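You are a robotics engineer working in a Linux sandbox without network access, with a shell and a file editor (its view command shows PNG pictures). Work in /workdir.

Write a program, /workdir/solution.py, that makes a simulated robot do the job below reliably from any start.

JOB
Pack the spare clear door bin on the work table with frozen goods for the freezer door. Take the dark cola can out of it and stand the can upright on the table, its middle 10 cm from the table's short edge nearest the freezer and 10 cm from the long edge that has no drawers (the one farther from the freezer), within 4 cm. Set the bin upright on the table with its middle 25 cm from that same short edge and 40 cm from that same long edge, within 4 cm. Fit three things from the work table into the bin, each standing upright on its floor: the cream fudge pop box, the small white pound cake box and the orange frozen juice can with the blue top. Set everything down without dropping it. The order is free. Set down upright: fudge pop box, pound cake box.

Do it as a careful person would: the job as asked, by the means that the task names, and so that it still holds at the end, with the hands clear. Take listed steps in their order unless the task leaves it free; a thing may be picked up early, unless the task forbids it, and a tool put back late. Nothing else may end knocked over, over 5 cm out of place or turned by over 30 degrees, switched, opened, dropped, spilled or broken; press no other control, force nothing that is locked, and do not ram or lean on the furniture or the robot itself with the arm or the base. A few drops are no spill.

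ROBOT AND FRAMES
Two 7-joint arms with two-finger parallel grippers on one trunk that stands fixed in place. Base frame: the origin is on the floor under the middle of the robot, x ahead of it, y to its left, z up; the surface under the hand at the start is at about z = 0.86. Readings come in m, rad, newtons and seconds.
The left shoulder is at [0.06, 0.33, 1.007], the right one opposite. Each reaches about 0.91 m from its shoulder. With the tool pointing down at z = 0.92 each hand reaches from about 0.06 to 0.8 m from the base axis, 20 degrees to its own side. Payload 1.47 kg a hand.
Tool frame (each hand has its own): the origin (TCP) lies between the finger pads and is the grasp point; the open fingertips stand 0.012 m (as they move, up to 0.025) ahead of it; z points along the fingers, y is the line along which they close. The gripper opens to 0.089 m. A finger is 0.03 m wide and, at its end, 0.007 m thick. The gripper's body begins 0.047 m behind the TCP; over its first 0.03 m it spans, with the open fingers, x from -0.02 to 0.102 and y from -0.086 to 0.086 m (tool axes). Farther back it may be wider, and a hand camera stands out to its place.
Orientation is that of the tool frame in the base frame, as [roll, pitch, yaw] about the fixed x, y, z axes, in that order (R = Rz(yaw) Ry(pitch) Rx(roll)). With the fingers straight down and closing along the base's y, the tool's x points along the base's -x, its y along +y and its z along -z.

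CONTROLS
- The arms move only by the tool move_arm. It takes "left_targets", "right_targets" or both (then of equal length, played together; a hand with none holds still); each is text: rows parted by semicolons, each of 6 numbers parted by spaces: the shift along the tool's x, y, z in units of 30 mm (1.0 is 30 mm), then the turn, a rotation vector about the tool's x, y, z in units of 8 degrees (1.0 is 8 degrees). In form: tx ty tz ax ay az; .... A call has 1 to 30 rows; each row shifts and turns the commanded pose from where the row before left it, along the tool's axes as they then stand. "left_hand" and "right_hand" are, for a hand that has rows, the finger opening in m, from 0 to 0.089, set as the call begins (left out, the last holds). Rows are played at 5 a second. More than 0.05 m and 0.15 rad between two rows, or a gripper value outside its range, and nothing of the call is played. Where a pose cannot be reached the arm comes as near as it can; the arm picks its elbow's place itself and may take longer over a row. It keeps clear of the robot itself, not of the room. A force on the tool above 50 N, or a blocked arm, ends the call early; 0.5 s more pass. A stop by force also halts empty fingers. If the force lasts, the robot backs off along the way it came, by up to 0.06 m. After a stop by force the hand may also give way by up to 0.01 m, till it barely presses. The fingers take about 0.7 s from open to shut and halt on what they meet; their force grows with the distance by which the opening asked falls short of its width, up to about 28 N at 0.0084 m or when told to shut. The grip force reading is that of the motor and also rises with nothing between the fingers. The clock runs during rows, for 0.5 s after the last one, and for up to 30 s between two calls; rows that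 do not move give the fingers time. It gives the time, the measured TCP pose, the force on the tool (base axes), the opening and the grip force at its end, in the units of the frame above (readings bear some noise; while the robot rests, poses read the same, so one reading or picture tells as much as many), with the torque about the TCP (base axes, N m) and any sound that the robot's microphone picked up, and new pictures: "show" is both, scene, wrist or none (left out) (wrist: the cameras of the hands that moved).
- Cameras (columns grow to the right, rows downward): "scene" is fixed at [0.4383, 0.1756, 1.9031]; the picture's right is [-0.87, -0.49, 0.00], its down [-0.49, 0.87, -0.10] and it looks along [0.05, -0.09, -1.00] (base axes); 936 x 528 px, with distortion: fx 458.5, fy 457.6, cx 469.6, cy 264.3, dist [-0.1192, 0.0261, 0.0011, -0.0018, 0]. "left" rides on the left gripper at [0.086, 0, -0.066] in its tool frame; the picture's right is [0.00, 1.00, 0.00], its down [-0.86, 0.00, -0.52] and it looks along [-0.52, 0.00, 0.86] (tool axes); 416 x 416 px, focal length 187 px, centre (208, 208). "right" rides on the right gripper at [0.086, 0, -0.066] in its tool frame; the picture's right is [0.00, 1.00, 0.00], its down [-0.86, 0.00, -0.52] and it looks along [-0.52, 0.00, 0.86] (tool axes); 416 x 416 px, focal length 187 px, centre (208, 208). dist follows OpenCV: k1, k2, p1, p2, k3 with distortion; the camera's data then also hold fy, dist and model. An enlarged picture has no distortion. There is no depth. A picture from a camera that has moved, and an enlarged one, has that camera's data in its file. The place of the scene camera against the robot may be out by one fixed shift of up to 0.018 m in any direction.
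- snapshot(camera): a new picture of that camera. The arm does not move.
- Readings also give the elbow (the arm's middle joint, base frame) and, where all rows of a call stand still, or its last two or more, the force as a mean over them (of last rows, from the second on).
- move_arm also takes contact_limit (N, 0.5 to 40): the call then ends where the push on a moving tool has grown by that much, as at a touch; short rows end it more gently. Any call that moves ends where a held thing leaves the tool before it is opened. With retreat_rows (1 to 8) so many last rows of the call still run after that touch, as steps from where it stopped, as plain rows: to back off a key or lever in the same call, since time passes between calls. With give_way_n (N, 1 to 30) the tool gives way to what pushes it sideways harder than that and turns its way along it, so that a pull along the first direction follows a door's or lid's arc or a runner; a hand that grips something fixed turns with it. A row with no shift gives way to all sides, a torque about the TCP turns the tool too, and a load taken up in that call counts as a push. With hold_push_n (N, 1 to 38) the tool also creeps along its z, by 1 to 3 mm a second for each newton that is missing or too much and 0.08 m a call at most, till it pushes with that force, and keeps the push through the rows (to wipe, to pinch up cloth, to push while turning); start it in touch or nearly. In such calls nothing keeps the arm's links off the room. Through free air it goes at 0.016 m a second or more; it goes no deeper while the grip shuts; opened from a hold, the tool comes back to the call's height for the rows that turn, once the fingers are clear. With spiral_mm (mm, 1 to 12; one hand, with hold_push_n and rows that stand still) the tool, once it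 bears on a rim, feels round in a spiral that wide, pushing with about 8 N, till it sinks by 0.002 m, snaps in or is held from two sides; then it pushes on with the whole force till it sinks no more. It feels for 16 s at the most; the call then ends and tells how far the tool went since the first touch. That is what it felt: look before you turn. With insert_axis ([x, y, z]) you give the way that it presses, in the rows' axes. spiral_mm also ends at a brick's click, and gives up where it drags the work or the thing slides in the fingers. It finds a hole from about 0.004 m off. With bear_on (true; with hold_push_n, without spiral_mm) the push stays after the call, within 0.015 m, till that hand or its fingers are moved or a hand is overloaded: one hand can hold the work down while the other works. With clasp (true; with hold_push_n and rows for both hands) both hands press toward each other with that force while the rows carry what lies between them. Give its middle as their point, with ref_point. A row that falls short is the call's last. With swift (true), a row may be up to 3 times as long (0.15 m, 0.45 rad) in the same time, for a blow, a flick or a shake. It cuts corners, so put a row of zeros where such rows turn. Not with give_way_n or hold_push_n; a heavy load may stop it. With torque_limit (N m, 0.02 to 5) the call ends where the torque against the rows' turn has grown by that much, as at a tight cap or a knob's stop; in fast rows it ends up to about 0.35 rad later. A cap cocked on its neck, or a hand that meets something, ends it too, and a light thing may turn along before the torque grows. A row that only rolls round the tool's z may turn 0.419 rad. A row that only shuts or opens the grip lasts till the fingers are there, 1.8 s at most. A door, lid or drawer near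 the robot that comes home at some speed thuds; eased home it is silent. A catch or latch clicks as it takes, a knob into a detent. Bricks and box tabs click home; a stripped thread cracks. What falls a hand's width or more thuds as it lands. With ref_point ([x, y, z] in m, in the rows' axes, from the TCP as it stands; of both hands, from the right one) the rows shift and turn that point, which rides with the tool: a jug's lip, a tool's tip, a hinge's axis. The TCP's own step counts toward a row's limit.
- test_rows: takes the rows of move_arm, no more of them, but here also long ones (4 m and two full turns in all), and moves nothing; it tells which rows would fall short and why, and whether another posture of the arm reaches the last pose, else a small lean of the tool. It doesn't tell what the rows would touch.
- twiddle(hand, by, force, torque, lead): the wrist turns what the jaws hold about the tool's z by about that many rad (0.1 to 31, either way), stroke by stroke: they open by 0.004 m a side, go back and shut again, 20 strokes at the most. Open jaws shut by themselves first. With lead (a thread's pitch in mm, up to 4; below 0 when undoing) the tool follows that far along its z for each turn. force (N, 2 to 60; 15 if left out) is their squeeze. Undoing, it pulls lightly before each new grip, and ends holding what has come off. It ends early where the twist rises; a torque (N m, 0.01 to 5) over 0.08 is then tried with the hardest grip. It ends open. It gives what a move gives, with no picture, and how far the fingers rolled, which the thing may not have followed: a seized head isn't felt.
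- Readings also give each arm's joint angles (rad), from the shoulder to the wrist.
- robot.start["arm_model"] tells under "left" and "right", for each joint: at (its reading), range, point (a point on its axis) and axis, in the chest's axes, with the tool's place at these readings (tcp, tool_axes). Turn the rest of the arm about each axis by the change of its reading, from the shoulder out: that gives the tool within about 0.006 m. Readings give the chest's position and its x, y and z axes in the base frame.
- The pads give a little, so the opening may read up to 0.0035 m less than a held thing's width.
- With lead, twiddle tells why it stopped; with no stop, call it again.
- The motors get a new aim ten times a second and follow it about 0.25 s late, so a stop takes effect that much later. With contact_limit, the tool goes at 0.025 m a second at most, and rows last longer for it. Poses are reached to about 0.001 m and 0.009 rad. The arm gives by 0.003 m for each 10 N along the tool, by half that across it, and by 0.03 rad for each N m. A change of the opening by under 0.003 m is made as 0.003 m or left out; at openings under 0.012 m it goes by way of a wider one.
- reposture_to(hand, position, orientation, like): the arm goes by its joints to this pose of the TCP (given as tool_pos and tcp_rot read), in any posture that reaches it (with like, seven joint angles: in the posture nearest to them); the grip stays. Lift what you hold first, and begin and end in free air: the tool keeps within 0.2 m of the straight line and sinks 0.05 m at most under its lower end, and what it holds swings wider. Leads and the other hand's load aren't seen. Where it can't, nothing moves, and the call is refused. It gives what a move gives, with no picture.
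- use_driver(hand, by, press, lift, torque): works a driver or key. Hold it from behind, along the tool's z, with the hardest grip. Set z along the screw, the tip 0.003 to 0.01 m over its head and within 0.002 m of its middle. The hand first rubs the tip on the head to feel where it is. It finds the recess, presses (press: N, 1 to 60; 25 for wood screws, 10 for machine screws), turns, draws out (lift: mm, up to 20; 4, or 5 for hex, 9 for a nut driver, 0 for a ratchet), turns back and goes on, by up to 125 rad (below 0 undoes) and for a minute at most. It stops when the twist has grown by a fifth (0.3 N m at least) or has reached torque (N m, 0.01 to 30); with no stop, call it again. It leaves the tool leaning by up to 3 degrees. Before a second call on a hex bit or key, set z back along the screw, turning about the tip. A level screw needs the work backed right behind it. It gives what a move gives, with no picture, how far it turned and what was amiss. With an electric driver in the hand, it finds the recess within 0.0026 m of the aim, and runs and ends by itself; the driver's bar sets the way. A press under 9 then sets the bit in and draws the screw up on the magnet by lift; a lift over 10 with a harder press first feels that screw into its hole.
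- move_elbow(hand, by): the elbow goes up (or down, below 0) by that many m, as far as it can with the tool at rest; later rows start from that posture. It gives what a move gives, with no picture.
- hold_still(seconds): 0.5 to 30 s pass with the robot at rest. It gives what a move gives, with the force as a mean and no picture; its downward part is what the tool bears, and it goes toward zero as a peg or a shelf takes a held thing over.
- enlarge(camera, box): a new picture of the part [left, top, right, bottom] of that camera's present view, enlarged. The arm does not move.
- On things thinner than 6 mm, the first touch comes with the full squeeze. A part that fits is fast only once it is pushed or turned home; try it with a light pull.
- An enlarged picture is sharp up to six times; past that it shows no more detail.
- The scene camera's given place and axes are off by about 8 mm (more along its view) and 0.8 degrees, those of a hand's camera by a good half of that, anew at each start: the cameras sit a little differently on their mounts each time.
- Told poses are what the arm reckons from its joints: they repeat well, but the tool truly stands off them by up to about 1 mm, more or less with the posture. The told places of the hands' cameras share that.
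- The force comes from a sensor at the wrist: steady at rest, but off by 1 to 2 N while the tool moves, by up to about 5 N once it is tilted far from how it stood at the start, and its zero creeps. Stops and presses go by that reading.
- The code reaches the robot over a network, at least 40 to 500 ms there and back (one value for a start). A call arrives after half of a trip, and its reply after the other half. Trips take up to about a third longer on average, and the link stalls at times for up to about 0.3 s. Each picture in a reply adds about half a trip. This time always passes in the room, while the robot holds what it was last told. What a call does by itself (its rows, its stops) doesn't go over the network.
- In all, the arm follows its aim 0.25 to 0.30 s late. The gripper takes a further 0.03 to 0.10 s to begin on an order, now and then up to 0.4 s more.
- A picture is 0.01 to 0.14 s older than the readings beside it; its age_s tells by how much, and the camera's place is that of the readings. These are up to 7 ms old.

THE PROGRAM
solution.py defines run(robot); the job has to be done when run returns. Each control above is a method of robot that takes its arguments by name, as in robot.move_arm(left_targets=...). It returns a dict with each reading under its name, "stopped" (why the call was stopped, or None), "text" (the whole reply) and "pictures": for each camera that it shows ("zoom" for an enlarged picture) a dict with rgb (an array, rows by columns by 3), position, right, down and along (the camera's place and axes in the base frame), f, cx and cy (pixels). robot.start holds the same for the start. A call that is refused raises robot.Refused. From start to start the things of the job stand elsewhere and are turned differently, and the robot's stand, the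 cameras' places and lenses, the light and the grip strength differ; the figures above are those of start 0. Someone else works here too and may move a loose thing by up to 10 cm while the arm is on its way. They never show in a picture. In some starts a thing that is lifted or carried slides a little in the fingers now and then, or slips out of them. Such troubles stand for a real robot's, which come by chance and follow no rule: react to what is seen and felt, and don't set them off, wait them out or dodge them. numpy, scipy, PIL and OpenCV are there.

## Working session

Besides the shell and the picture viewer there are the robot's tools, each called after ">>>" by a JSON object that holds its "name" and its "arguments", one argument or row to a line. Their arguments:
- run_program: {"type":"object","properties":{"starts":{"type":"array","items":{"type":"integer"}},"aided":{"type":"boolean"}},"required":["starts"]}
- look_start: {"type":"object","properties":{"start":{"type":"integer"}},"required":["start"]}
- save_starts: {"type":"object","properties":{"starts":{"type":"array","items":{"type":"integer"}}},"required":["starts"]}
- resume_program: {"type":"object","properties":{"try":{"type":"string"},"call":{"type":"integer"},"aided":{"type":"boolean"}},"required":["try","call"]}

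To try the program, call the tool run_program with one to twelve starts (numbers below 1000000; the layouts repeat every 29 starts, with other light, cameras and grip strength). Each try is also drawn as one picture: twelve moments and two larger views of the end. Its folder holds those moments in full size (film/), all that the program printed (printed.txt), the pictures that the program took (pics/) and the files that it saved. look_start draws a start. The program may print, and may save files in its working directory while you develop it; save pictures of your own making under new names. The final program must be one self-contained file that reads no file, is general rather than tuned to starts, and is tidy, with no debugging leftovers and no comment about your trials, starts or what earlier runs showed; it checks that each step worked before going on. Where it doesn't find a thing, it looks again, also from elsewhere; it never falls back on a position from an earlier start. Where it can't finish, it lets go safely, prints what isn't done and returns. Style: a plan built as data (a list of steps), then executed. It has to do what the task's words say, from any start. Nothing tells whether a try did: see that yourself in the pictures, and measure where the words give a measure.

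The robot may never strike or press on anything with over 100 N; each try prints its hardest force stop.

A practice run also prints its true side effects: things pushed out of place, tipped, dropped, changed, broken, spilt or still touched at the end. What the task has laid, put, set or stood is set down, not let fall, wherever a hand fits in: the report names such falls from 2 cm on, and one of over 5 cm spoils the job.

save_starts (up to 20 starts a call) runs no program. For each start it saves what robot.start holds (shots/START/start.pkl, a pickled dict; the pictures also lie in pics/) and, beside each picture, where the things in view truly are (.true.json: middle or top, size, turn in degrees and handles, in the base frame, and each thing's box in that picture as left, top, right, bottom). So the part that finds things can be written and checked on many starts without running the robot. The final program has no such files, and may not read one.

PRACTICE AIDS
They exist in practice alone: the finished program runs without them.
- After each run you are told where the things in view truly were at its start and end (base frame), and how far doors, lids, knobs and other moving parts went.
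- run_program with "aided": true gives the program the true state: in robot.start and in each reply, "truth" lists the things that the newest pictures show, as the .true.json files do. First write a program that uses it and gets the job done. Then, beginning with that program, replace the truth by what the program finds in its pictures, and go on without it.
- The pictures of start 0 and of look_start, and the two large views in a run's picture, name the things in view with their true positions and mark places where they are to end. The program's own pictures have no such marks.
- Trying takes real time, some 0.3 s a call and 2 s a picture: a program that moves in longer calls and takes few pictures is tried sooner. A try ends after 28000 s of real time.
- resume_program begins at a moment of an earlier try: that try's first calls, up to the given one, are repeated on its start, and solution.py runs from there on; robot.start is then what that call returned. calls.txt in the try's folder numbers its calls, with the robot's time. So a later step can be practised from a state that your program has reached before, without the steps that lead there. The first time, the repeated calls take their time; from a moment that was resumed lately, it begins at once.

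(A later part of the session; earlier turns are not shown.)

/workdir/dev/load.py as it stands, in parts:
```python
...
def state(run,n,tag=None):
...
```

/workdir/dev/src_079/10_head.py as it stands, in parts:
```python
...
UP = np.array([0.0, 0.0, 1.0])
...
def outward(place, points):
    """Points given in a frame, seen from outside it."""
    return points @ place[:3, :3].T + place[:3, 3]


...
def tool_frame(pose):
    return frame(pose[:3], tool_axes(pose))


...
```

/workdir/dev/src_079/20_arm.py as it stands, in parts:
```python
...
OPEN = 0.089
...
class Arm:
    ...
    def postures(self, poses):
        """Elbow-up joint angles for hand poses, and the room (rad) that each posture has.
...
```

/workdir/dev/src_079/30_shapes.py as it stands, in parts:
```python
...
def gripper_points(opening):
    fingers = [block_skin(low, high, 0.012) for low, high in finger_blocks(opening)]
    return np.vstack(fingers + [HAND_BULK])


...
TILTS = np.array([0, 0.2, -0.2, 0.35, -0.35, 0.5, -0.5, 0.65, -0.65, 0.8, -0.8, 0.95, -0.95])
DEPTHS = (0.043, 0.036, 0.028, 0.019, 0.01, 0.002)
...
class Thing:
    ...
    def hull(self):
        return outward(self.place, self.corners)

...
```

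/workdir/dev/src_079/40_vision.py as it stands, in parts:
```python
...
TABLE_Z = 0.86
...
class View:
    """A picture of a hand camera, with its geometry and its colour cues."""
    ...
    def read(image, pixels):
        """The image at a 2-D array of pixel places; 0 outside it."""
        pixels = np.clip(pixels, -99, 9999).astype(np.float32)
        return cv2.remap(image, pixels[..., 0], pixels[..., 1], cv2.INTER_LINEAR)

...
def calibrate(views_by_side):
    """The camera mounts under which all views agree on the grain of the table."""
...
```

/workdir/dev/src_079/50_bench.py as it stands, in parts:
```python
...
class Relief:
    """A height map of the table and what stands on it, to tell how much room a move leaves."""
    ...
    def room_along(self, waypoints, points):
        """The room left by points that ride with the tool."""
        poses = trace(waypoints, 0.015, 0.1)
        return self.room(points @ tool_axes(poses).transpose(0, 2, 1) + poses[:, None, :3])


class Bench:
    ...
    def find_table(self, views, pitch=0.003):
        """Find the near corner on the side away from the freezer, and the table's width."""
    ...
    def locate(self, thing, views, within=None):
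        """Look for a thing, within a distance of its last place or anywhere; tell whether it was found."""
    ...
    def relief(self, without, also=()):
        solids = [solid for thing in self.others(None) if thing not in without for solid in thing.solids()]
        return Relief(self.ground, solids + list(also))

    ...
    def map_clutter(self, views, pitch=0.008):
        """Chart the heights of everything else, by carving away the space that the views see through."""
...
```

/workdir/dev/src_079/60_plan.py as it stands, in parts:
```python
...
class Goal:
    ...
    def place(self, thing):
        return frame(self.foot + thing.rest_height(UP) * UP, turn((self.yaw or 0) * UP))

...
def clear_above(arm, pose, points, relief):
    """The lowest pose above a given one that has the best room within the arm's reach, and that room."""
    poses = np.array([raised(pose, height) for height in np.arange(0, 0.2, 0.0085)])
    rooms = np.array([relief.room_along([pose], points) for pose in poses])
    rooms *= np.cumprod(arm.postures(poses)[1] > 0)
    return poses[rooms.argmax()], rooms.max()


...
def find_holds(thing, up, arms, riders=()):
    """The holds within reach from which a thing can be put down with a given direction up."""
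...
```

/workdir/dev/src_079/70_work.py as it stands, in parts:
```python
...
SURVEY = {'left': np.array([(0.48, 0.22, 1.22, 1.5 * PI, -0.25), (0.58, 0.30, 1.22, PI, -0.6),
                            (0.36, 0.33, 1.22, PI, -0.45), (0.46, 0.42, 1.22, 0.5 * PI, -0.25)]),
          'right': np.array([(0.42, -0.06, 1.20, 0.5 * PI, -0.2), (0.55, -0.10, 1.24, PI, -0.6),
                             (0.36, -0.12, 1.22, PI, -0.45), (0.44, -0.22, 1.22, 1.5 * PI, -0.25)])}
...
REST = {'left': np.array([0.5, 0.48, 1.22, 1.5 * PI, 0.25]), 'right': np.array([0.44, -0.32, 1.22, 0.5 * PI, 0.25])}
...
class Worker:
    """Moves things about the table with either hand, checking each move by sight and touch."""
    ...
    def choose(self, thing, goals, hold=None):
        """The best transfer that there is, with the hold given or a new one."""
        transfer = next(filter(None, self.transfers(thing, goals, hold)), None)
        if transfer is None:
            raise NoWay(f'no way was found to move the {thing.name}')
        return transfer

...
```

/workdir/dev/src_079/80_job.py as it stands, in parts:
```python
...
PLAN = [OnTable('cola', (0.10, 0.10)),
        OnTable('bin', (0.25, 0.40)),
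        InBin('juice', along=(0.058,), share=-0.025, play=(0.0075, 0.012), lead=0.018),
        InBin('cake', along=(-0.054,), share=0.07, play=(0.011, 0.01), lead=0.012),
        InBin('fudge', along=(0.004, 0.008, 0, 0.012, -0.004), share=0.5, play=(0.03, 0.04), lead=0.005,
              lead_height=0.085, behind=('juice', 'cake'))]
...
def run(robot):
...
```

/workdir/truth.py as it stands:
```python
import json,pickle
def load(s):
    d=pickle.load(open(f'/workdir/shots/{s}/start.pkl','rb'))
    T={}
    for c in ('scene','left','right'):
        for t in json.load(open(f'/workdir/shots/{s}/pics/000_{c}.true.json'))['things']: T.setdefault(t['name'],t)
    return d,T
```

```bash
cd /workdir && cat runs/079_start240/pics/010_left.json; echo; cat src/45_eye*; sed -n 1,110p src/40_vision*; cat runs/080_start240/log.txt | cut -c1-200 | head -30; cat dev/hook.py dev/hook2.py
```

```text
{"position": [0.4802, 0.2872, 1.3046], "right": [1.0, 0.0014, -0.0022], "down": [0.002, -0.9582, 0.2862], "along": [-0.0018, -0.2862, -0.9582], "f": 187.3, "cx": 208.0, "cy": 208.0, "age_s": 0.035}


class Camera:
    """The camera on one hand."""

    def __init__(self, arm):
        self.arm, self.mount, self.wide = arm, np.zeros(6), None

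    def look(self):
        arm = self.arm
        picture = arm.robot.snapshot(camera=arm.side)['pictures'][arm.side]
        self.wide = View(picture, arm.tool, arm.opening, self.mount)
        return self.wide

    def look_closely(self, points):
        """An enlarged view of the part of the picture that holds the points."""
        arm, size = self.arm, self.wide.rgb.shape[0]
        pixels = self.wide.project(outward(self.wide.tool, inward(arm.tool, points)))
        side = np.clip(np.ptp(pixels, axis=0).max() + 16, size / 5, size)
        corner = np.clip((pixels.min(0) + pixels.max(0) - side) / 2, 0, size - side)
        reply = arm.robot.enlarge(camera=arm.side, box=[int(v) for v in (*corner, *(corner + side))])
        return View(reply['pictures']['zoom'], arm.tool, arm.opening, self.mount)

# -------------------------------------------------------------------- vision

TABLE_Z = 0.86
SEARCH_AREA = ((0.14, 1.1), (-0.46, 0.72))
# Mixes of the three colours, each relative to the wood's: brightness, haze and redness.
# Haze is blind to the wood's grain and shows clear plastic.
COLOUR_MIX = np.array([[0.3, 0.35, 0.35], [0, -2.5, 2.05], [1.2, -1.2, 0]], np.float32)


def ramp(values, low, high):
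    return np.clip((values - low) / (high - low), 0, 1)


class View:
    """A picture of a hand camera, with its geometry and its colour cues."""

    def __init__(self, picture, tool, opening, mount, wood=None):
        self.focal = picture['f']
        self.centre = np.array([picture['cx'], picture['cy']]) - 0.5
        axes = np.array([picture['right'], picture['down'], picture['along']]).T
        self.told = frame(picture['position'], Rotation.from_matrix(axes).as_matrix())
        self.tool, self.screens = tool, []
        self.set_mount(mount)
        self.rgb = picture['rgb'].astype(np.float32) + 10
        self.open_view = self.blank(1)
        for part in finger_blocks(opening) + HAND_BLOCKS[:1]:
            self.paint(self.open_view, outward(tool, block(*part)), 0, margin=0.035 * self.focal)
        smooth = cv2.GaussianBlur(self.rgb, (0, 0), 0.7)
        self.wood = self.wood_colour(smooth) if wood is None else wood
        self.colour = smooth / self.wood
        self.cues = self.colour_cues()

    def set_mount(self, mount):
        """mount: how far the camera is shifted and turned from where it is said to be."""
        self.place = self.told @ frame(mount[:3], turn(mount[3:]))
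        self.position = self.place[:3, 3]

    def hide_hand(self, tool, opening):
        """Leave out what lies behind the other hand."""
        self.screens = [(tool @ frame(np.add(high, low) / 2), np.subtract(high, low) / 2)
                        for low, high in finger_blocks(opening) + HAND_BLOCKS]

    def blank(self, value):
        return np.full(self.rgb.shape[:2], value, np.float32)

    def wood_colour(self, smooth):
        red, green, blue = smooth[self.open_view > 0].T
        woody = (red > 1.15 * blue) & (red < 2.1 * blue) & (green > 0.75 * red) & (red > green) & (green > 80)
        if woody.sum() < 200:
            return np.array([215, 190, 140], np.float32)
        return np.median([red[woody], green[woody], blue[woody]], axis=1)

    def colour_cues(self):
        """Maps from 0 to 1 that tell how much each pixel looks like each kind of surface."""
        red, green, blue = np.moveaxis(np.log(self.colour), -1, 0)
        haze, cool = 0.82 * blue - green, blue - (red + green) / 2
        capped = np.clip(haze, -0.05, 0.2)
        width = int(self.focal / 14) * 2 + 1
        ridge = capped - cv2.blur(cv2.erode(capped, np.ones((5, 5))), (width, width))
        is_blue = ramp(blue - red, 0.62, 0.82) * ramp(blue, -0.2, 0.05)
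        bare = ramp(-cool, -0.17, -0.1) * ramp(cool, -0.3, -0.2) * ramp(green, -0.9, -0.6)
        floor = ramp(cool, 0.25, 0.35) * ramp(-green, 0.1, 0.3) * (1 - is_blue)
        bare *= ramp(-abs(red - green), -0.2, -0.12)
        grey = ramp(red - green, 0.12, 0.02) * (1 - is_blue)
        glare = ramp(cool, 0.25, 0.2) * ramp(cool, 0.0, 0.05) * ramp(green, -0.3, -0.2)
        return {'pale': ramp(cool, 0.04, 0.14) * ramp(green, -0.45, -0.2) * ramp(red - blue, -0.7, -0.55),
                'blue': is_blue,
                'brown': ramp(-green, 0.45, 0.8) * ramp(red - green, 0.0, 0.12) * ramp(green - red, -0.65, -0.5),
                'metal': ramp(haze, 0.08, 0.18) * ramp(green, -1.5, -1.1) * grey,
                'bare': bare,
                'burnt': ramp(self.rgb[..., :2].min(2), 250, 260),
                'ridge': ramp(ridge, 0.0, 0.06) * ramp(-haze, -0.4, -0.3),
                'empty': np.max([bare, glare, floor], axis=0)}

    def project(self, points):
        local = inward(self.place, points)
        return local[..., :2] / np.maximum(local[..., 2:], 1e-3) * self.focal + self.centre

    def on_level(self, pixels, z):
        """Where the rays through pixels meet a level plane."""
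        rays = (pixels - self.centre) / self.focal @ self.place[:3, :2].T + self.place[:3, 2]
        return self.position + rays * (z - self.position[2]) / np.minimum(rays[..., 2:], -1e-3)

    def paint(self, image, points, value, margin=0):
        """Fill the outline of a convex solid."""
        hull = cv2.convexHull(np.clip(self.project(points), -5000, 5000).round().astype(np.int32))
        cv2.fillConvexPoly(image, hull, value)
        cv2.polylines(image, [hull], True, value, int(2 * margin) + 1)

    @staticmethod
    def read(image, pixels):
        """The image at a 2-D array of pixel places; 0 outside it."""
        pixels = np.clip(pixels, -99, 9999).astype(np.float32)
        return cv2.remap(image, pixels[..., 0], pixels[..., 1], cv2.INTER_LINEAR)

    def sees(self, points, blockers=()):
        """Which points lie in the picture, hidden neither by a hand nor by one of the blockers."""
        seen = self.read(self.open_view, self.project(points)[None])[0] > 0.99
        for place, half in self.screens + [(thing.place, thing.half) for thing in blockers]:
            eye = inward(place, self.position)
            rays = inward(place, points) - eye + 1e-9
            a, b = (-half - 0.002 - eye) / rays, (half + 0.002 - eye) / rays
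            enter, leave = np.minimum(a, b).max(1), np.maximum(a, b).min(1)
            seen &= (enter > leave) | (enter > 1) | (leave < 0)
        return seen


def level_grid(area, z, pitch):
    return lattice(np.arange(*area[0], pitch), np.arange(*area[1], pitch), [z])[:, :, 0]
 26  46.7 locate door bin True err [-3.6  0.5  0.  -0. ] tilt 0/0 0.46/729 0.46/729 0.46/729 0.36/727 4.1s
 26  46.7 locate frozen juice can True err [-0.2  0.3  0.5  0. ] tilt 0/0 0.79/335 0.25/132 0.13/277 0.12/45 2.5s
 26  46.7 locate cola can True err [-2.1  0.6 -0.5  0. ] tilt 0/0 0.63/355 0.30/102 0.25/116 0.25/110 2.7s
 26  46.7 locate fudge pop box True err [-1.5  0.7  0.5 -0. ] tilt 0/0 0.77/414 0.42/419 0.42/408 0.36/411 2.9s
 26  46.7 locate pound cake box True err [-1.7 -0.2  0.5 -0.1] tilt 0/0 0.82/86 0.35/160 0.29/63 0.29/252 2.7s
 26  46.7 PLAN cola can left [0.673, 0.101, 0.95, 2.356, 0.0] w 0.065 to [0.53, 0.35, 0.947, 2.356, 0.0] spot 46.4s
 31  81.6 locate cola can True err [-1.8  0.2 -0.5  0. ] tilt 0/0 0.67/78 0.65/78 0.38/16 0.24/34 0.6s
 36  92.8 plan cola can left [0.673, 0.1, 0.95, 2.351, -0.0] w 0.065 to [0.53, 0.35, 0.947, 2.356, 0.0] spot 9.3s
 40 109.3 load cola can slid [ 0.   0.  -1.4] -1 deg err [-1.6  0.7  0.8  0. ] tilt 1/0  0.72/51 w 0.0652 27.5N
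 40 109.3 plan cola can left [0.53, 0.35, 0.973, 2.356, 0.0] w 0.065 to [0.35, -0.199, 0.946, 3.927, -0.024] GOAL 0.1s
 45 117.9 load cola can slid [ 2.1 -0.  -3.8] -2 deg err [0.3 0.5 4.5 0. ] tilt 2/2  0.69/35 w 0.0652 27.9N
 45 117.9 plan cola can left [0.35, -0.199, 0.954, 3.927, -0.024] w 0.065 to [0.351, -0.202, 0.942, 4.712, -0.052] GOAL 0.1s
 49 122.0 load cola can slid [ 1.5 -0.  -0.2] 1 deg err [-1.5  1.2  4.3  0. ] tilt 1/3  0.85/33 w 0.0652 27.9N
 49 122.0 plan cola can left [0.351, -0.202, 0.95, 4.712, -0.052] w 0.065 to [0.351, -0.203, 0.942, 4.712, -0.043] GOAL 0.1s
 54 128.7    touch [ 0.1 -0.6 18. ] [ 0.2 -0.7 -2.6]
 61 135.2 refit cola can True err [-0.3  0.1  0.5  0. ] tilt 0/0 0.71/101
 61 135.2 PLAN door bin left [0.607, 0.101, 0.944, 1.57, 0.0] w 0.0025 to [0.436, 0.102, 0.944, 1.571, 0.0] GOAL 0.1s
 67 142.9 locate door bin True err [-2.1 -1.   0.   0. ] tilt 0/0 0.50/128 0.50/128 0.49/128 0.47/128 1.6s
 72 153.9 plan door bin left [0.609, 0.099, 0.944, 1.571, -0.0] w 0.0025 to [0.435, 0.103, 0.942, 1.568, -0.005] GOAL 0.0s
 76 158.3 load door bin slid [0.6 0.2 3.9] -1 deg err [-1.1 -2.  -3.1  0.1] tilt 1/0  0.50/105 w 0.0036 25.7N
 76 158.3 plan door bin left [0.435, 0.103, 0.968, 1.568, -0.005] w 0.0025 to [0.435, 0.105, 0.946, 1.566, -0.018] GOAL 0.0s
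 81 166.0    touch [0.1 0.5 8.8] [-0.1 -0.5 -1.8]
 86 170.5 refit door bin True err [-1.3  3.9 -0.   0.1] tilt 0/0 0.46/165 0.44/160 0.34/157 0.32/155
 86 170.5 PLAN frozen juice can left [0.343, 0.267, 0.943, 3.142, 0.0] w 0.064 to [0.466, 0.167, 0.946, 3.142, 0.0] GOAL 0.7s
 92 176.5 locate frozen juice can True err [-0.2  0.2  0.5  0. ] tilt 0/0 0.87/94 0.86/93 0.18/66 0.17/87 0.6s
 98 188.7 plan frozen juice can left [0.343, 0.267, 0.943, 3.158, -0.0] w 0.064 to [0.467, 0.167, 0.946, 3.142, 0.007] GOAL 0.1s
103 195.1 refit door bin True err [-0.6  0.3 -0.  -0.1] tilt 0/0 0.88/50 0.65/137 0.65/137 0.46/142
103 195.1 load frozen juice can slid [-0.3 -0.3 -0.3] 0 deg err [-0.9 -0.9  1.2  0. ] tilt 0/0   w 0.0628 27.7N
103 195.1 plan frozen juice can left [0.485, 0.167, 1.065, 3.142, 0.007] w 0.064 to [0.468, 0.164, 0.945, 3.142, 0.007] GOAL 0.1s
108 208.1    touch [ 0.2 -0.3 12.9] [-0.1 -0.3 -1.9]


# ---- development hooks
import pickle, traceback, time as _time
np.set_printoptions(suppress=True, linewidth=200, precision=1)
_N={'juice':'frozen juice can','cola':'drink can','fudge':'fudge pop box','cake':'pound cake box','bin':'door bin'}
_L=[]; _T={}; _S={'n':0,'t':0,'w':None}; _V=[]
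def _log(*a):
    open('log.txt','a').write('%3d %5.1f '%(_S['n'],_S['t'])+' '.join(str(x) for x in a)+'\n')
def _err(thing,place=None):
    place=thing.place if place is None else place
    key=[k for k,t in _S['w'].bench.things.items() if t is thing][0]
    if _N[key] not in _T or place is None: return '-'
    t=_T[_N[key]]; p=outward(place,np.array([0.002,0,0.048])) if key=='bin' else place[:3,3]
    dy=0
    if key=='bin': dy=wrap(heading(place[:3,0])+PI/2-np.radians(t['yaw']))
    elif key in('fudge','cake') and not t['tilt']: dy=wrap(heading(place[:3,0])-np.radians(t['yaw']),PI)
    return 'err %s tilt %.0f/%s'%(np.r_[(p-t['centre'])*1000,np.degrees(dy)],np.degrees(np.arccos(min(1,place[2,2]))),t['tilt'])
class _Proxy:
    def __init__(s,r):
        s._r=r; s.start=r.start; s.Refused=r.Refused
        for t in r.start.get('truth',[]): _T[t['name']]=t
    def __getattr__(s,n):
        f=getattr(s._r,n)
        def g(**k):
            r=f(**k); _S['n']+=1; _S['t']=r.get('t',_S['t'])
            if 'left_elbow' in r: open('joints.txt','a').write('%d %s '%(_S['n'],n)+' | '.join(str(np.round(np.r_[r[a+'_tool_pos'],r[a+'_elbow'],r[a+'_joint angles']],2).tolist()) for a in ('left','right'))+'\n')
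            for t in r.get('truth',[]) or []:
                o=_T.get(t['name'])
                if o and 'centre' in t and np.abs(np.subtract(o['centre'],t['centre'])[:2]).max()>0.004 and t.get('foot_top_z',[0])[0]<0.865: _log('   TRUTH',t['name'],o['centre'],o['yaw'],'->',t['centre'],t['yaw'],'tilt',t['tilt'])
                _T[t['name']]=t
            snd=[l for l in r.get('text','').split('\n') if 'sound' in l.lower() or 'hear' in l.lower()]
            if (r.get('stopped') and 'as much as was asked' not in r['stopped']) or snd: _log('   STOP',n,(r.get('stopped') or '')[:90],snd)
            return r
        return g
def _wrap(cls,name,after=None,before=None):
    f=getattr(cls,name)
    def g(self,*a,**k):
        if before: before(self,*a,**k)
        t0=_time.process_time()
        try: r=f(self,*a,**k)
        except Setback as e:
            if not getattr(e,'seen',0): _log('SETBACK in',name,e); e.seen=1
            raise
        _S['dt']=_time.process_time()-t0
        if after: after(self,r,*a,**k)
        return r
    setattr(cls,name,g)
_fit=fit
def fit(*a,**k):
    r=_fit(*a,**k); _S.setdefault('fits',[]).append('%.2f/%d'%r[1:]); return r
def _fits():
    f=_S.pop('fits',[]); return ' '.join(sorted(f,reverse=True)[:4])
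def _keep(tag,th,views,**k):
    _V.append(dict(n=_S['n'],tag=tag,name=th.name,views=[v.raw for v in views],truth=dict(_T),places={k:t.place for k,t in _S['w'].bench.things.items()},**k))
_vi=View.__init__
def _vinit(self,picture,tool,opening,mount,*a,**k):
    _vi(self,picture,tool,opening,mount,*a,**k); self.raw=[picture,tool,opening,mount]
_sm=View.set_mount
def _setm(self,m):
    _sm(self,m)
    if hasattr(self,'raw'): self.raw[3]=m
View.__init__=_vinit; View.set_mount=_setm
_run=run
def run(robot):
    _wi=Worker.__init__
    def wi(self,r): _wi(self,r); _S['w']=self
    Worker.__init__=wi
    try: _run(_Proxy(robot))
    except Exception: _log(traceback.format_exc()); print(traceback.format_exc()[-600:])
    finally: pickle.dump(_V,open('views.pkl','wb'))
_wrap(Bench,'locate',lambda s,r,th,v,**k:_log('locate',th.name,r,_err(th),_fits(),'%.1fs'%_S['dt']),lambda s,th,v,**k:_keep('locate',th,v,kw=k))
_wrap(Bench,'refit',lambda s,r,th,v:_log('refit',th.name,r,_err(th),_fits()),lambda s,th,v:_keep('refit',th,v))
_wrap(Bench,'tell_top',lambda s,r,th,v:isinstance(th,Carton) and not th.upright and _log('top',th.name,th.place[:3,2],print_on_end(th,v,1,s.opaque(th)),print_on_end(th,v,-1,s.opaque(th))))
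_wrap(Worker,'choose',lambda s,r,th,g,hold=None:_log('plan' if hold else 'PLAN',th.name,r.hold.arm.side,np.round(r.hold.grip,3).tolist(),'w',r.hold.width,'to',np.round(r.landing,3).tolist(),'GOAL' if any(r.goal is x for x in g) else 'spot','%.1fs'%_S['dt']))
_lt=Worker.look_twice
def _lt2(s,*a): _S['v']=_lt(s,*a); return _S['v']
Worker.look_twice=_lt2
def _load(s,r,th,hold,into):
    _keep('load',th,_S['v'],held=_S['held'],tool=hold.arm.tool)
    _log('load',th.name,'slid',(hold.held-_S['held'])[:3,3]*1000,'%.0f deg'%np.degrees(Rotation.from_matrix(hold.held[:3,:3]@_S['held'][:3,:3].T).as_rotvec()[1]),_err(th),_S.pop('lf',''),_fits(),'w %.4f %.1fN'%(hold.arm.opening,hold.arm.reading('grip_force')))
_wrap(Worker,'look_at_load',_load,lambda s,th,hold,into:_S.update(held=hold.held))
_wrap(Arm,'feel_to',lambda s,r,p,*a,**k:r and _log('   touch',(s.tool[:3,3]-p[:3])*1000,s.reading('ft_force')))
_wrap(Arm,'squeeze',lambda s,r,w:w[-1] and _log('   squeezed',s.opening,s.reading('grip_force')))
for _n in ('bring','take','deliver','travel','let_go','take_stock'): _wrap(Worker,_n)
_wrap(Arm,'settled_grip_force',lambda s,r:_log('   FORCE %.1f at %.1f'%(r,s.opening*1000)))
_wrap(Bench,'notice_moves',lambda s,r,v:_fits(),lambda s,v:_keep('notice',s.bin,v))
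_wrap(Arm,'safe_stretch',lambda s,r,f:r<len(f) and _log('   SPLIT',r,len(f)))
```

```bash
cd /workdir && cat > dev/x15.py <<'EOF'
exec(open('/workdir/dev/load.py').read()); sys.path.insert(0,'/workdir')
import json
from truth import load
def rebuild(run, ids):
    class R: Refused=KeyError
    r=R(); r.start=load(int(run.split('start')[1])%29)[0]; w=Worker(r); b=w.bench
    by={}
    for side in ('left','right'):
        poses=[*SURVEY[side],REST[side]]; by[side]=[]
        for i,pose in zip(ids[side],poses):
            f='/workdir/runs/%s/pics/%03d_%s'%(run,i,side)
            p=json.load(open(f+'.json')); p['rgb']=cv2.imread(f+'.png')[...,::-1].copy()
            by[side].append(View(p,tool_frame(pose),OPEN,np.zeros(6)))
    calibrate(by)
    views=by['left']+by['right']
    b.find_table(views)
    for th in b.things.values(): print(th.name,b.locate(th,views),th.place[:3,3]*1000)
    b.map_clutter(views)
    return w,views
if __name__=='__main__':
    w,views=rebuild('079_start240',{'left':(10,13,15,18,20),'right':(23,25,28,30,33)}); b=w.bench
    pickle.dump((b.ground,b.corner,b.width,{k:t.place for k,t in b.things.items()}),open('/workdir/dev/s240.pkl','wb'))
    g=b.ground
    im=np.clip((g-TABLE_Z)/0.2,0,1)*255
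    im=cv2.applyColorMap(im.astype(np.uint8),cv2.COLORMAP_JET)
    for th in b.things.values():
        c=((th.hull[:,:2]-Relief.CORNER)/Relief.PITCH)[:,::-1].astype(np.int32)
        cv2.polylines(im,[cv2.convexHull(c)],True,(255,255,255),1)
    im=cv2.resize(im[::-1,::-1],None,fx=1.5,fy=1.5,interpolation=cv2.INTER_NEAREST)
    cv2.imwrite('/workdir/pics/relief.png',im)
EOF
python dev/x15.py
```

```text
door bin True [672.5 100.4 860. ]
frozen juice can True [342.9 267.2 915.5]
cola can True [672.8 100.5 920.5]
fudge pop box True [ 544.5 -144.2  922.5]
pound cake box True [893.  452.6 922.5]
```

View /workdir/pics/relief.png

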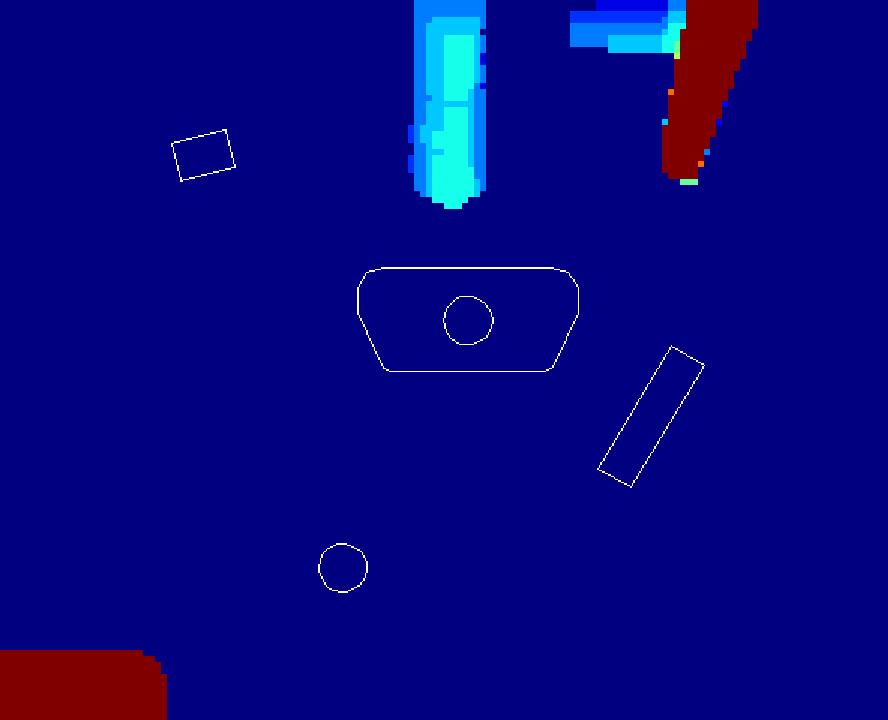

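```bash
cd /workdir && cat > dev/x16.py <<'EOF'
exec(open('/workdir/dev/load.py').read()); sys.path.insert(0,'/workdir')
from truth import load
np.set_printoptions(precision=3)
class R: Refused=KeyError
r=R(); r.start=load(240%29)[0]; w=Worker(r); b=w.bench
b.ground,b.corner,b.width,P=pickle.load(open('/workdir/dev/s240.pkl','rb'))
for k,p in P.items(): b.things[k].place=p
th=b.things['cola']
for arm in w.arms:
    for pitch in (0,-0.15,-0.3):
        poses=np.array([[0.673,0.1,z,2.356 if arm.side=='left' else 3.6,pitch] for z in np.arange(0.95,1.15,0.017)])
        print(arm.side,pitch,arm.postures(poses)[1])
holds=find_holds(th,UP,w.arms)
goals=PLAN[0].goals(b)
for h in sorted(holds,key=lambda h:h.cost)[:24]:
    rel=w.relief(h.arm,[th])
    pts=np.vstack([gripper_points(h.width), outward(h.held, th.skin)])
    print(h.arm.side,h.grip,'%.2f'%h.cost,rel.room_along([h.hover,h.grip],gripper_points(h.opening)),clear_above(h.arm,h.grip,pts,rel))
t0=time.time(); t=w.choose(th,goals); print(time.time()-t0,t.hold.arm.side,t.hold.grip,t.way)
EOF
python dev/x16.py; grep -n "def grips" -A32 src/30_shapes.py | sed -n 1,140p; cat dev/plansim.py
```

```text
left 0 [ 0.406  0.355  0.295  0.224  0.136  0.019 -0.206 -1.    -1.    -1.    -1.    -1.   ]
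left -0.15 [ 0.673  0.637  0.595  0.549  0.496  0.437  0.369  0.29   0.194  0.069 -0.143 -1.   ]
left -0.3 [0.552 0.594 0.637 0.681 0.727 0.695 0.645 0.59  0.529 0.46  0.382 0.29 ]
right 0 [-1. -1. -1. -1. -1. -1. -1. -1. -1. -1. -1. -1.]
right -0.15 [-1. -1. -1. -1. -1. -1. -1. -1. -1. -1. -1. -1.]
right -0.3 [ 0.254  0.201  0.135  0.051 -0.072 -0.301 -1.    -1.    -1.    -1.    -1.    -1.   ]
left [ 0.673  0.1    0.95   2.749 -0.2  ] 0.79 0.022 (array([ 0.673,  0.1  ,  0.975,  2.749, -0.2  ]), np.float64(0.022))
left [ 0.673  0.1    0.95   3.142 -0.2  ] 0.80 0.022 (array([ 0.673,  0.1  ,  0.975,  3.142, -0.2  ]), np.float64(0.022))
left [ 0.673  0.1    0.95   2.356 -0.2  ] 0.80 0.008 (array([ 0.673,  0.1  ,  0.984,  2.356, -0.2  ]), np.float64(0.022))
left [ 0.673  0.1    0.95   3.534 -0.2  ] 0.81 0.022 (array([ 0.673,  0.1  ,  0.975,  3.534, -0.2  ]), np.float64(0.022))
left [ 0.673  0.1    0.95   1.963 -0.2  ] 0.81 0.004 (array([ 0.673,  0.1  ,  0.992,  1.963, -0.2  ]), np.float64(0.022))
left [ 0.673  0.1    0.95   3.927 -0.2  ] 0.82 0.008 (array([ 0.673,  0.1  ,  0.984,  3.927, -0.2  ]), np.float64(0.022))
left [ 0.673  0.1    0.95   1.571 -0.2  ] 0.82 0.004 (array([ 0.673,  0.1  ,  0.992,  1.571, -0.2  ]), np.float64(0.022))
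left [0.673 0.1   0.95  2.749 0.   ] 0.83 0.022 (array([0.673, 0.1  , 0.975, 2.749, 0.   ]), np.float64(0.022))
left [0.673 0.1   0.95  3.142 0.   ] 0.83 0.022 (array([0.673, 0.1  , 0.975, 3.142, 0.   ]), np.float64(0.022))
left [0.673 0.1   0.95  2.356 0.   ] 0.84 0.008 (array([0.673, 0.1  , 0.992, 2.356, 0.   ]), np.float64(0.022))
left [0.673 0.1   0.95  3.534 0.   ] 0.84 0.022 (array([0.673, 0.1  , 0.975, 3.534, 0.   ]), np.float64(0.022))
left [0.673 0.1   0.95  1.963 0.   ] 0.85 0.004 (array([0.673, 0.1  , 1.001, 1.963, 0.   ]), np.float64(0.022))
left [0.673 0.1   0.942 2.749 0.   ] 0.86 0.022 (array([0.673, 0.1  , 0.967, 2.749, 0.   ]), np.float64(0.022))
left [0.673 0.1   0.95  3.927 0.   ] 0.86 0.008 (array([0.673, 0.1  , 0.992, 3.927, 0.   ]), np.float64(0.022))
left [0.673 0.1   0.942 3.142 0.   ] 0.86 0.022 (array([0.673, 0.1  , 0.967, 3.142, 0.   ]), np.float64(0.022))
left [0.673 0.1   0.942 2.356 0.   ] 0.86 0.008 (array([0.673, 0.1  , 0.993, 2.356, 0.   ]), np.float64(0.022))
left [0.673 0.1   0.95  1.571 0.   ] 0.86 0.004 (array([0.673, 0.1  , 0.992, 1.571, 0.   ]), np.float64(0.022))
left [0.673 0.1   0.942 3.534 0.   ] 0.87 0.022 (array([0.673, 0.1  , 0.967, 3.534, 0.   ]), np.float64(0.022))
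left [0.673 0.1   0.95  4.712 0.2  ] 0.87 0.004 (array([0.673, 0.1  , 0.992, 4.712, 0.2  ]), np.float64(0.022))
left [0.673 0.1   0.942 1.963 0.   ] 0.87 0.004 (array([0.673, 0.1  , 1.002, 1.963, 0.   ]), np.float64(0.022))
left [0.673 0.1   0.95  0.785 0.2  ] 0.87 0.008 (array([0.673, 0.1  , 0.984, 0.785, 0.2  ]), np.float64(0.022))
left [0.673 0.1   0.95  4.32  0.   ] 0.88 0.004 (array([0.673, 0.1  , 1.001, 4.32 , 0.   ]), np.float64(0.022))
left [0.673 0.1   0.942 3.927 0.   ] 0.88 0.008 (array([0.673, 0.1  , 0.993, 3.927, 0.   ]), np.float64(0.022))
left [0.673 0.1   0.95  1.178 0.   ] 0.88 0.004 (array([0.673, 0.1  , 1.001, 1.178, 0.   ]), np.float64(0.022))
5.959845304489136 left [ 0.673  0.1    0.95   2.356 -0.2  ] [array([ 0.673,  0.1  ,  0.984,  2.356, -0.2  ]), array([ 0.673,  0.1  ,  1.085,  2.356, -0.2  ]), array([ 0.351, -0.198,  1.085,  2.356, -0.2  ]), array([ 0.351, -0.198,  0.955,  2.356, -0.2  ])]
162:    def grips(self, up):
163-        """Hand poses from which the thing can be turned that way up, each with the width met and a cost."""
164-        toward = unit(UP + self.place[:3, :3] @ up)
165-        top = (self.hull @ toward).max() - self.place[:3, 3] @ toward
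166-        for (yaw, width, cost), tilt, depth in product(self.pinches(), TILTS, DEPTHS):
167-            offset = max(top - depth, 0) * toward
168-            pose = np.r_[self.place[:3, 3] + offset, yaw, tilt]
169-            if self.distance(inward(self.place, outward(tool_frame(pose), HAND_BULK))).min() > 0.009:
170-                shallow, lever = max(0.028 - depth, 0), np.hypot(*offset[:2])
171-                yield pose, width, cost + 20 * shallow + 3 * abs(depth - 0.028) + 40 * lever
172-
173-    def edges(self, view, place):
174-        """The outline and the borders of the faces in sight, as short segments."""
175-        eye = inward(place, view.position)
176-        pixels = view.project(outward(place, self.corners)).astype(np.float32)
177-        loops = [cv2.convexHull(pixels, returnPoints=False)[:, 0]]
178-        loops += [face for face, normal in self.faces
179-                  if unit(eye - self.corners[face].mean(0)) @ normal > 0.15]
180-        pairs = {tuple(sorted(pair)) for loop in loops for pair in zip(loop, np.roll(loop, 1))}
181-        return cut_up(self.corners[np.array(sorted(pairs))]), None
182-
183-
184-class Carton(Thing):
185-    symmetry = PI
186-
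187-    def __init__(self, name, size, give, sure_force):
188-        """give: the share of its width by which a gentle grip squeezes it."""
189-        super().__init__(name, size)
190-        self.give, self.sure_force = give, sure_force
191-        self.corners = block(-self.half, self.half)
192-        loops = ([0, 1, 3, 2], [4, 5, 7, 6], [0, 1, 5, 4], [2, 3, 7, 6], [0, 2, 6, 4], [1, 3, 7, 5])
193-        self.faces = [(loop, unit(self.corners[loop].mean(0))) for loop in loops]
194-        self.skin = block_skin(-self.half, self.half, 0.018)
--
239:    def grips(self, up):
240-        """Those in which the pads reach its widest part."""
241-        return (grip for grip in super().grips(up) if np.hypot(*inward(self.place, grip[0][:3])[:2]) < 0.025)
242-
243-    def looks(self):
244-        yield STANDING, 0.05, self.standing
245-        yield ON_SIDE, 2 * PI, self.lying
246-
247-    def distance(self, points):
248-        flat = np.stack([np.linalg.norm(points[..., :2], axis=-1), points[..., 2]], -1)
249-        return box_distance(flat, self.half[1:])
250-
251-
252-class Bin(Thing):
253-    """The door bin.  Its frame lies under the middle of its floor, x toward the lipped front."""
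254-    FLOOR, BACK_HEIGHT, FRONT_HEIGHT, WALL = 0.003, 0.096, 0.072, 0.0025
255-    INNER_WALLS = (-0.064, 0.059)
256-    least_support = 0.3
257-    near_misses = (0, 0.013, -0.013, 0.026, -0.026)
258-    symmetry = 2 * PI
259-    # Half of the wall, from the back round to the front: foot (x, y), rim (x, y, z), lip width.
260-    HALF_WALL = np.array([(-60.5, 0, -64.3, 0, 96, 0), (-60.5, 102, -64.3, 102, 96, 0),
261-                          (-57.8, 108, -60.8, 111, 96, 0), (-51, 110.5, -52, 114.5, 96, 0),
262-                          (-38, 110.5, -38, 114.5, 96, 0), (-10, 110.5, -10, 114, 73, 0),
263-                          (11, 125.5, 10, 129, 72, 0), (12, 125.5, 11, 129, 72, 16),
264-                          (40, 125.5, 40, 129, 72, 16), (52, 120.5, 54, 123, 72, 13),
265-                          (56.5, 109, 59, 109, 72, 9.5), (56.5, 0, 59, 0, 72, 9.5)]) / 1000
266-
267-    def __init__(self, name):
268-        super().__init__(name, (0.138, 0.296, 0.096))
269-        wall = np.vstack([self.HALF_WALL, self.HALF_WALL[-2::-1] * [1, -1, 1, -1, 1, 1]])
270-        self.foot = np.c_[wall[:, :2], np.full(len(wall), self.FLOOR)]
271-        steps = unit(np.diff(self.foot, axis=0))
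--
316:    def grips(self, up):
317-        """Pinches near the middle of the back wall, which has no lip."""
318-        back = self.INNER_WALLS[0] - self.WALL / 2
319-        for along, depth, side, tilt in product((0, 0.005, 0.01), (0.012, 0.002), (1, -1), TILTS[:5]):
320-            point = outward(self.place, np.array([back, along, self.BACK_HEIGHT - depth]))
321-            yield np.r_[point, heading(self.place[:3, 0]) + side * PI / 2, tilt], self.WALL, 5 * (along - depth)
322-
323-    def edges(self, view, place):
324-        """Both borders of each piece of wall as it is seen, and the side on which the wall lies."""
325-        pixels = view.project(outward(place, self.pieces))
326-        along = unit(pixels[:, 1, 0] - pixels[:, 0, 0])
327-        across = (pixels.mean(1) * np.c_[-along[:, 1], along[:, 0]][:, None]).sum(-1)
328-        index = np.arange(len(across))
329-        segments = [self.pieces[index, :, pick] for pick in (across.argmin(1), across.argmax(1))]
330-        return np.concatenate(segments), np.repeat([1, -1], len(index))
331-
332-
333-def make_things():
334-    return {
335-        'bin': Bin('door bin'),
336-        'juice': Can('frozen juice can', [(0.031, 0), (0.032, 0.095), (0.032, 0.111)],
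337-                     [Patch('blue', 0.111, annulus(0, 0.032), 0.6),
338-                      Patch('blue', 0.111, annulus(0.034, 0.046), -0.4)],
339-                     [Patch('blue', 0.055, oblong(0.007, 0.024, 0.048), 0.5),
340-                      Patch('blue', 0.055, oblong(0.012, 0.024, 0.026), -0.15),
341-                      Patch('pale', 0.058, oblong(0.028, 0.02, -0.027), 0.3),
342-                      Patch('bare', 0.031, border(0.058, 0.035), 0.1)]),
343-        'cola': Can('cola can', [(0.026, 0), (0.0325, 0.008), (0.0325, 0.095), (0.0275, 0.115)],
344-                    [Patch('metal', 0.113, annulus(0, 0.025), 0.5),
345-                     Patch('brown', 0.104, annulus(0.028, 0.034), 0.3),
346-                     Patch('metal', 0.113, annulus(0.03, 0.04), -0.25)],
347-                    [Patch('brown', 0.058, oblong(0.008, 0.022, 0.044), 0.3),
348-                     Patch('brown', 0.06, oblong(0.055, 0.024), 0.4),
exec(open('/workdir/dev/load.py').read()); sys.path.insert(0,'/workdir')
from truth import load
S=pickle.load(open('/workdir/dev/states.pkl','rb'))
def world(l):
    class R: Refused=KeyError
    r=R(); r.start=load(l)[0]; w=Worker(r); b=w.bench; s=S[l]
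    b.corner,b.width,b.ground=s['corner'],s['width'],s['ground']
    for k,p in s['places'].items(): b.things[k].place=p.copy()
    for a in w.arms:
        a.aim=tool_frame(REST[a.side])
        def go(*way,a=a,**k):
            q=a.postures(trace([a.pose,*way],0.03,0.1))[0]; w.q6=min(w.q6,abs(q[:,5]).min()); a.aim=tool_frame(way[-1])
        def play(frames,opening=None,a=a,**k):
            q=a.reading('joint angles')[None]
            for f in frames:
                q,_,j=a.solve(q,f[:3,3],f[:3,:3],False); w.q6=min(w.q6,q[0,5]); w.q3=max(w.q3,abs(q[0,2])); w.ey=min(w.ey,a.forearm_room(j)[0]+0.115)
            a.aim=frames[-1]; a.reply={a.side+'_joint angles':q[0],a.side+'_elbow':j[0,3]}
        def up(a=a):
            w.ups+=1; a.reply={a.side+'_joint angles':a.postures(a.pose[None])[0][0],a.side+'_elbow':a.joints(a.pose)[3]}
        def ss(fr,a=a):
            n=Arm.safe_stretch(a,fr); w.splits+=n<len(fr); return n
        a.play=play; a.raise_elbow=up; a.safe_stretch=ss; a.set_fingers=lambda o:None; w.ups=0; up()
    w.log=[]; w.q6=9
    def bring(thing,goals):
        g=goals(); t=w.choose(thing,g); h=t.hold; a=h.arm; w.q6=w.ey=9; w.splits=w.q3=0
        w.rest(w.partner(a)); w.travel(a,h.hover,h.opening); a.go(h.grip); a.go(*t.way); a.go(t.landing)
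        lever=[np.linalg.norm((tool_frame(p)@h.held)[:2,3]-p[:2]) for p in (h.grip,t.landing)]
        thing.place=b.settled(thing,tool_frame(t.landing)@h.held); w.withdraw(a)
        w.log.append('%s%s%s(%.2f,%.2f%s%s)'%(a.side[0].upper(),thing.name.split()[-2][:4],'' if any(t.goal is x for x in g) else '*%s'%np.round(t.landing[[0,1,3]],2).tolist(),h.grip[4],t.landing[4],
            ' q%.2f'%w.q6 if w.q6<0.7 else '',' e%.0f'%(1000*max(lever)) if max(lever)>0.004 and thing is not b.bin else '')+(' SPLIT%d'%w.splits if w.splits else '')+(' c%.2f'%w.ey if w.ey<0.13 else '')+(' q3=%.1f'%w.q3 if w.q3>1 else '')+(' '+str(np.round(a.postures(np.array([h.hover,h.grip,t.landing,t.way[-1]]))[0][:,4:6],2).tolist()).replace(' ','') if abs(t.landing[4])>0.45 else '')+('w50' if 'cake' in thing.name and h.width<0.06 else ''))
    w.bring=bring; w.inspect=lambda:None; w.take_stock=lambda:None
    return w
if __name__=='__main__':
    for l in [int(x) for x in sys.argv[1:]] or sorted(S):
        w=world(l); t0=time.time(); execute(w)
        print(l,' '.join(w.log).replace('(0.00,0.00)','').replace('-0.00','0').replace('0.00','0').replace('(0,0)',''),'LEFT' if steps_left(w.bench) else '','%.0fs'%(time.time()-t0),flush=True)
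```

```bash
cd /workdir && nproc && cat > dev/x17.py <<'EOF'
exec(open('/workdir/dev/load.py').read()); sys.path.insert(0,'/workdir')
np.set_printoptions(precision=3)
w,rec=state('080_start240',31); b=w.bench
th=b.things['cola']
_fr=find_route
def find_route(arm,start,end,points,relief,*a,**k):
    t0=time.time(); r=_fr(arm,start,end,points,relief,*a,**k); print(arm.side,start,end,None if r is None else len(r),'%.1fs'%(time.time()-t0)); return r
t0=time.time(); t=w.choose(th,PLAN[0].goals(b)); print(time.time()-t0,t.hold.arm.side,t.hold.grip,t.way)
print(TILTS,DEPTHS)
EOF
python dev/x17.py; grep -n "def trace" -A14 src/10_head.py;  grep -n "def backed" -A6 src/10_head.py; grep -n "def gripper_points" -B12 -A10 src/*.py
```

```text
2
left [0.673 0.101 0.992 3.927 0.   ] [ 0.351 -0.198  0.955  3.927  0.   ] None 1.3s
left [0.673 0.101 0.975 3.534 0.   ] [ 0.351 -0.198  0.955  3.927  0.   ] None 1.4s
left [ 0.673  0.101  0.984  2.356 -0.2  ] [ 0.351 -0.198  0.956  2.356 -0.2  ] 3 0.0s
left [0.673 0.101 0.975 3.142 0.   ] [ 0.351 -0.198  0.955  3.927  0.   ] None 1.4s
5.07581901550293 left [ 0.673  0.101  0.95   2.356 -0.2  ] [array([ 0.673,  0.101,  0.984,  2.356, -0.2  ]), array([ 0.673,  0.101,  1.086,  2.356, -0.2  ]), array([ 0.351, -0.198,  1.086,  2.356, -0.2  ]), array([ 0.351, -0.198,  0.956,  2.356, -0.2  ])]
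[ 0.    0.2  -0.2   0.35 -0.35  0.5  -0.5   0.65 -0.65  0.8  -0.8   0.95 -0.95] (0.043, 0.036, 0.028, 0.019, 0.01, 0.002)
118:def trace(waypoints, step=0.02, swing=0.12):
119-    """Poses at short intervals along straight legs."""
120-    poses = [waypoints[0]]
121-    for a, b in zip(waypoints, waypoints[1:]):
122-        count = max(np.linalg.norm((b - a)[:3]) / step, np.linalg.norm((b - a)[3:]) / swing)
123-        poses.extend(np.linspace(a, b, int(count) + 2)[1:])
124-    return np.array(poses)
125-
113:def backed(pose, by):
114-    """A pose drawn back along the fingers."""
115-    return pose - np.r_[by * tool_axes(pose)[:, 2], 0, 0]
116-
117-
118-def trace(waypoints, step=0.02, swing=0.12):
119-    """Poses at short intervals along straight legs."""
src/30_shapes.py-46-    counts = np.ceil((np.subtract(high, low)) / pitch).astype(int) + 1
src/30_shapes.py-47-    points = lattice(*map(np.linspace, low, high, counts)).reshape(-1, 3)
src/30_shapes.py-48-    return points[((points == low) | (points == high)).any(1)]
src/30_shapes.py-49-
src/30_shapes.py-50-
src/30_shapes.py-51-# The gripper's body, its camera with the bracket, and the wrist, in the tool frame.
src/30_shapes.py-52-HAND_BLOCKS = [((-0.025, -0.052, -0.09), (0.025, 0.052, -0.046)), ((0.078, -0.014, -0.1), (0.112, 0.014, -0.063)),
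src/30_shapes.py-53-               ((-0.06, -0.018, -0.125), (0.078, 0.018, -0.088)), ((-0.045, -0.05, -0.27), (0.045, 0.05, -0.125))]
src/30_shapes.py-54-HAND_BULK = np.vstack([block_skin(*part, pitch) for part, pitch in zip(HAND_BLOCKS, (0.014, 0.02, 0.025, 0.04))])
src/30_shapes.py-55-
src/30_shapes.py-56-
src/30_shapes.py-57-@lru_cache
src/30_shapes.py:58:def gripper_points(opening):
src/30_shapes.py-59-    fingers = [block_skin(low, high, 0.012) for low, high in finger_blocks(opening)]
src/30_shapes.py-60-    return np.vstack(fingers + [HAND_BULK])
src/30_shapes.py-61-
src/30_shapes.py-62-
src/30_shapes.py-63-ALL_YAWS = np.arange(16) * PI / 8
src/30_shapes.py-64-TILTS = np.array([0, 0.2, -0.2, 0.35, -0.35, 0.5, -0.5, 0.65, -0.65, 0.8, -0.8, 0.95, -0.95])
src/30_shapes.py-65-DEPTHS = (0.043, 0.036, 0.028, 0.019, 0.01, 0.002)
src/30_shapes.py-66-STANDING = np.eye(3)
src/30_shapes.py-67-ON_SIDE = turn([0, PI / 2, 0])
src/30_shapes.py-68-ON_FACE = turn([0, 0, PI / 2]) @ turn([PI / 2, 0, 0])
```

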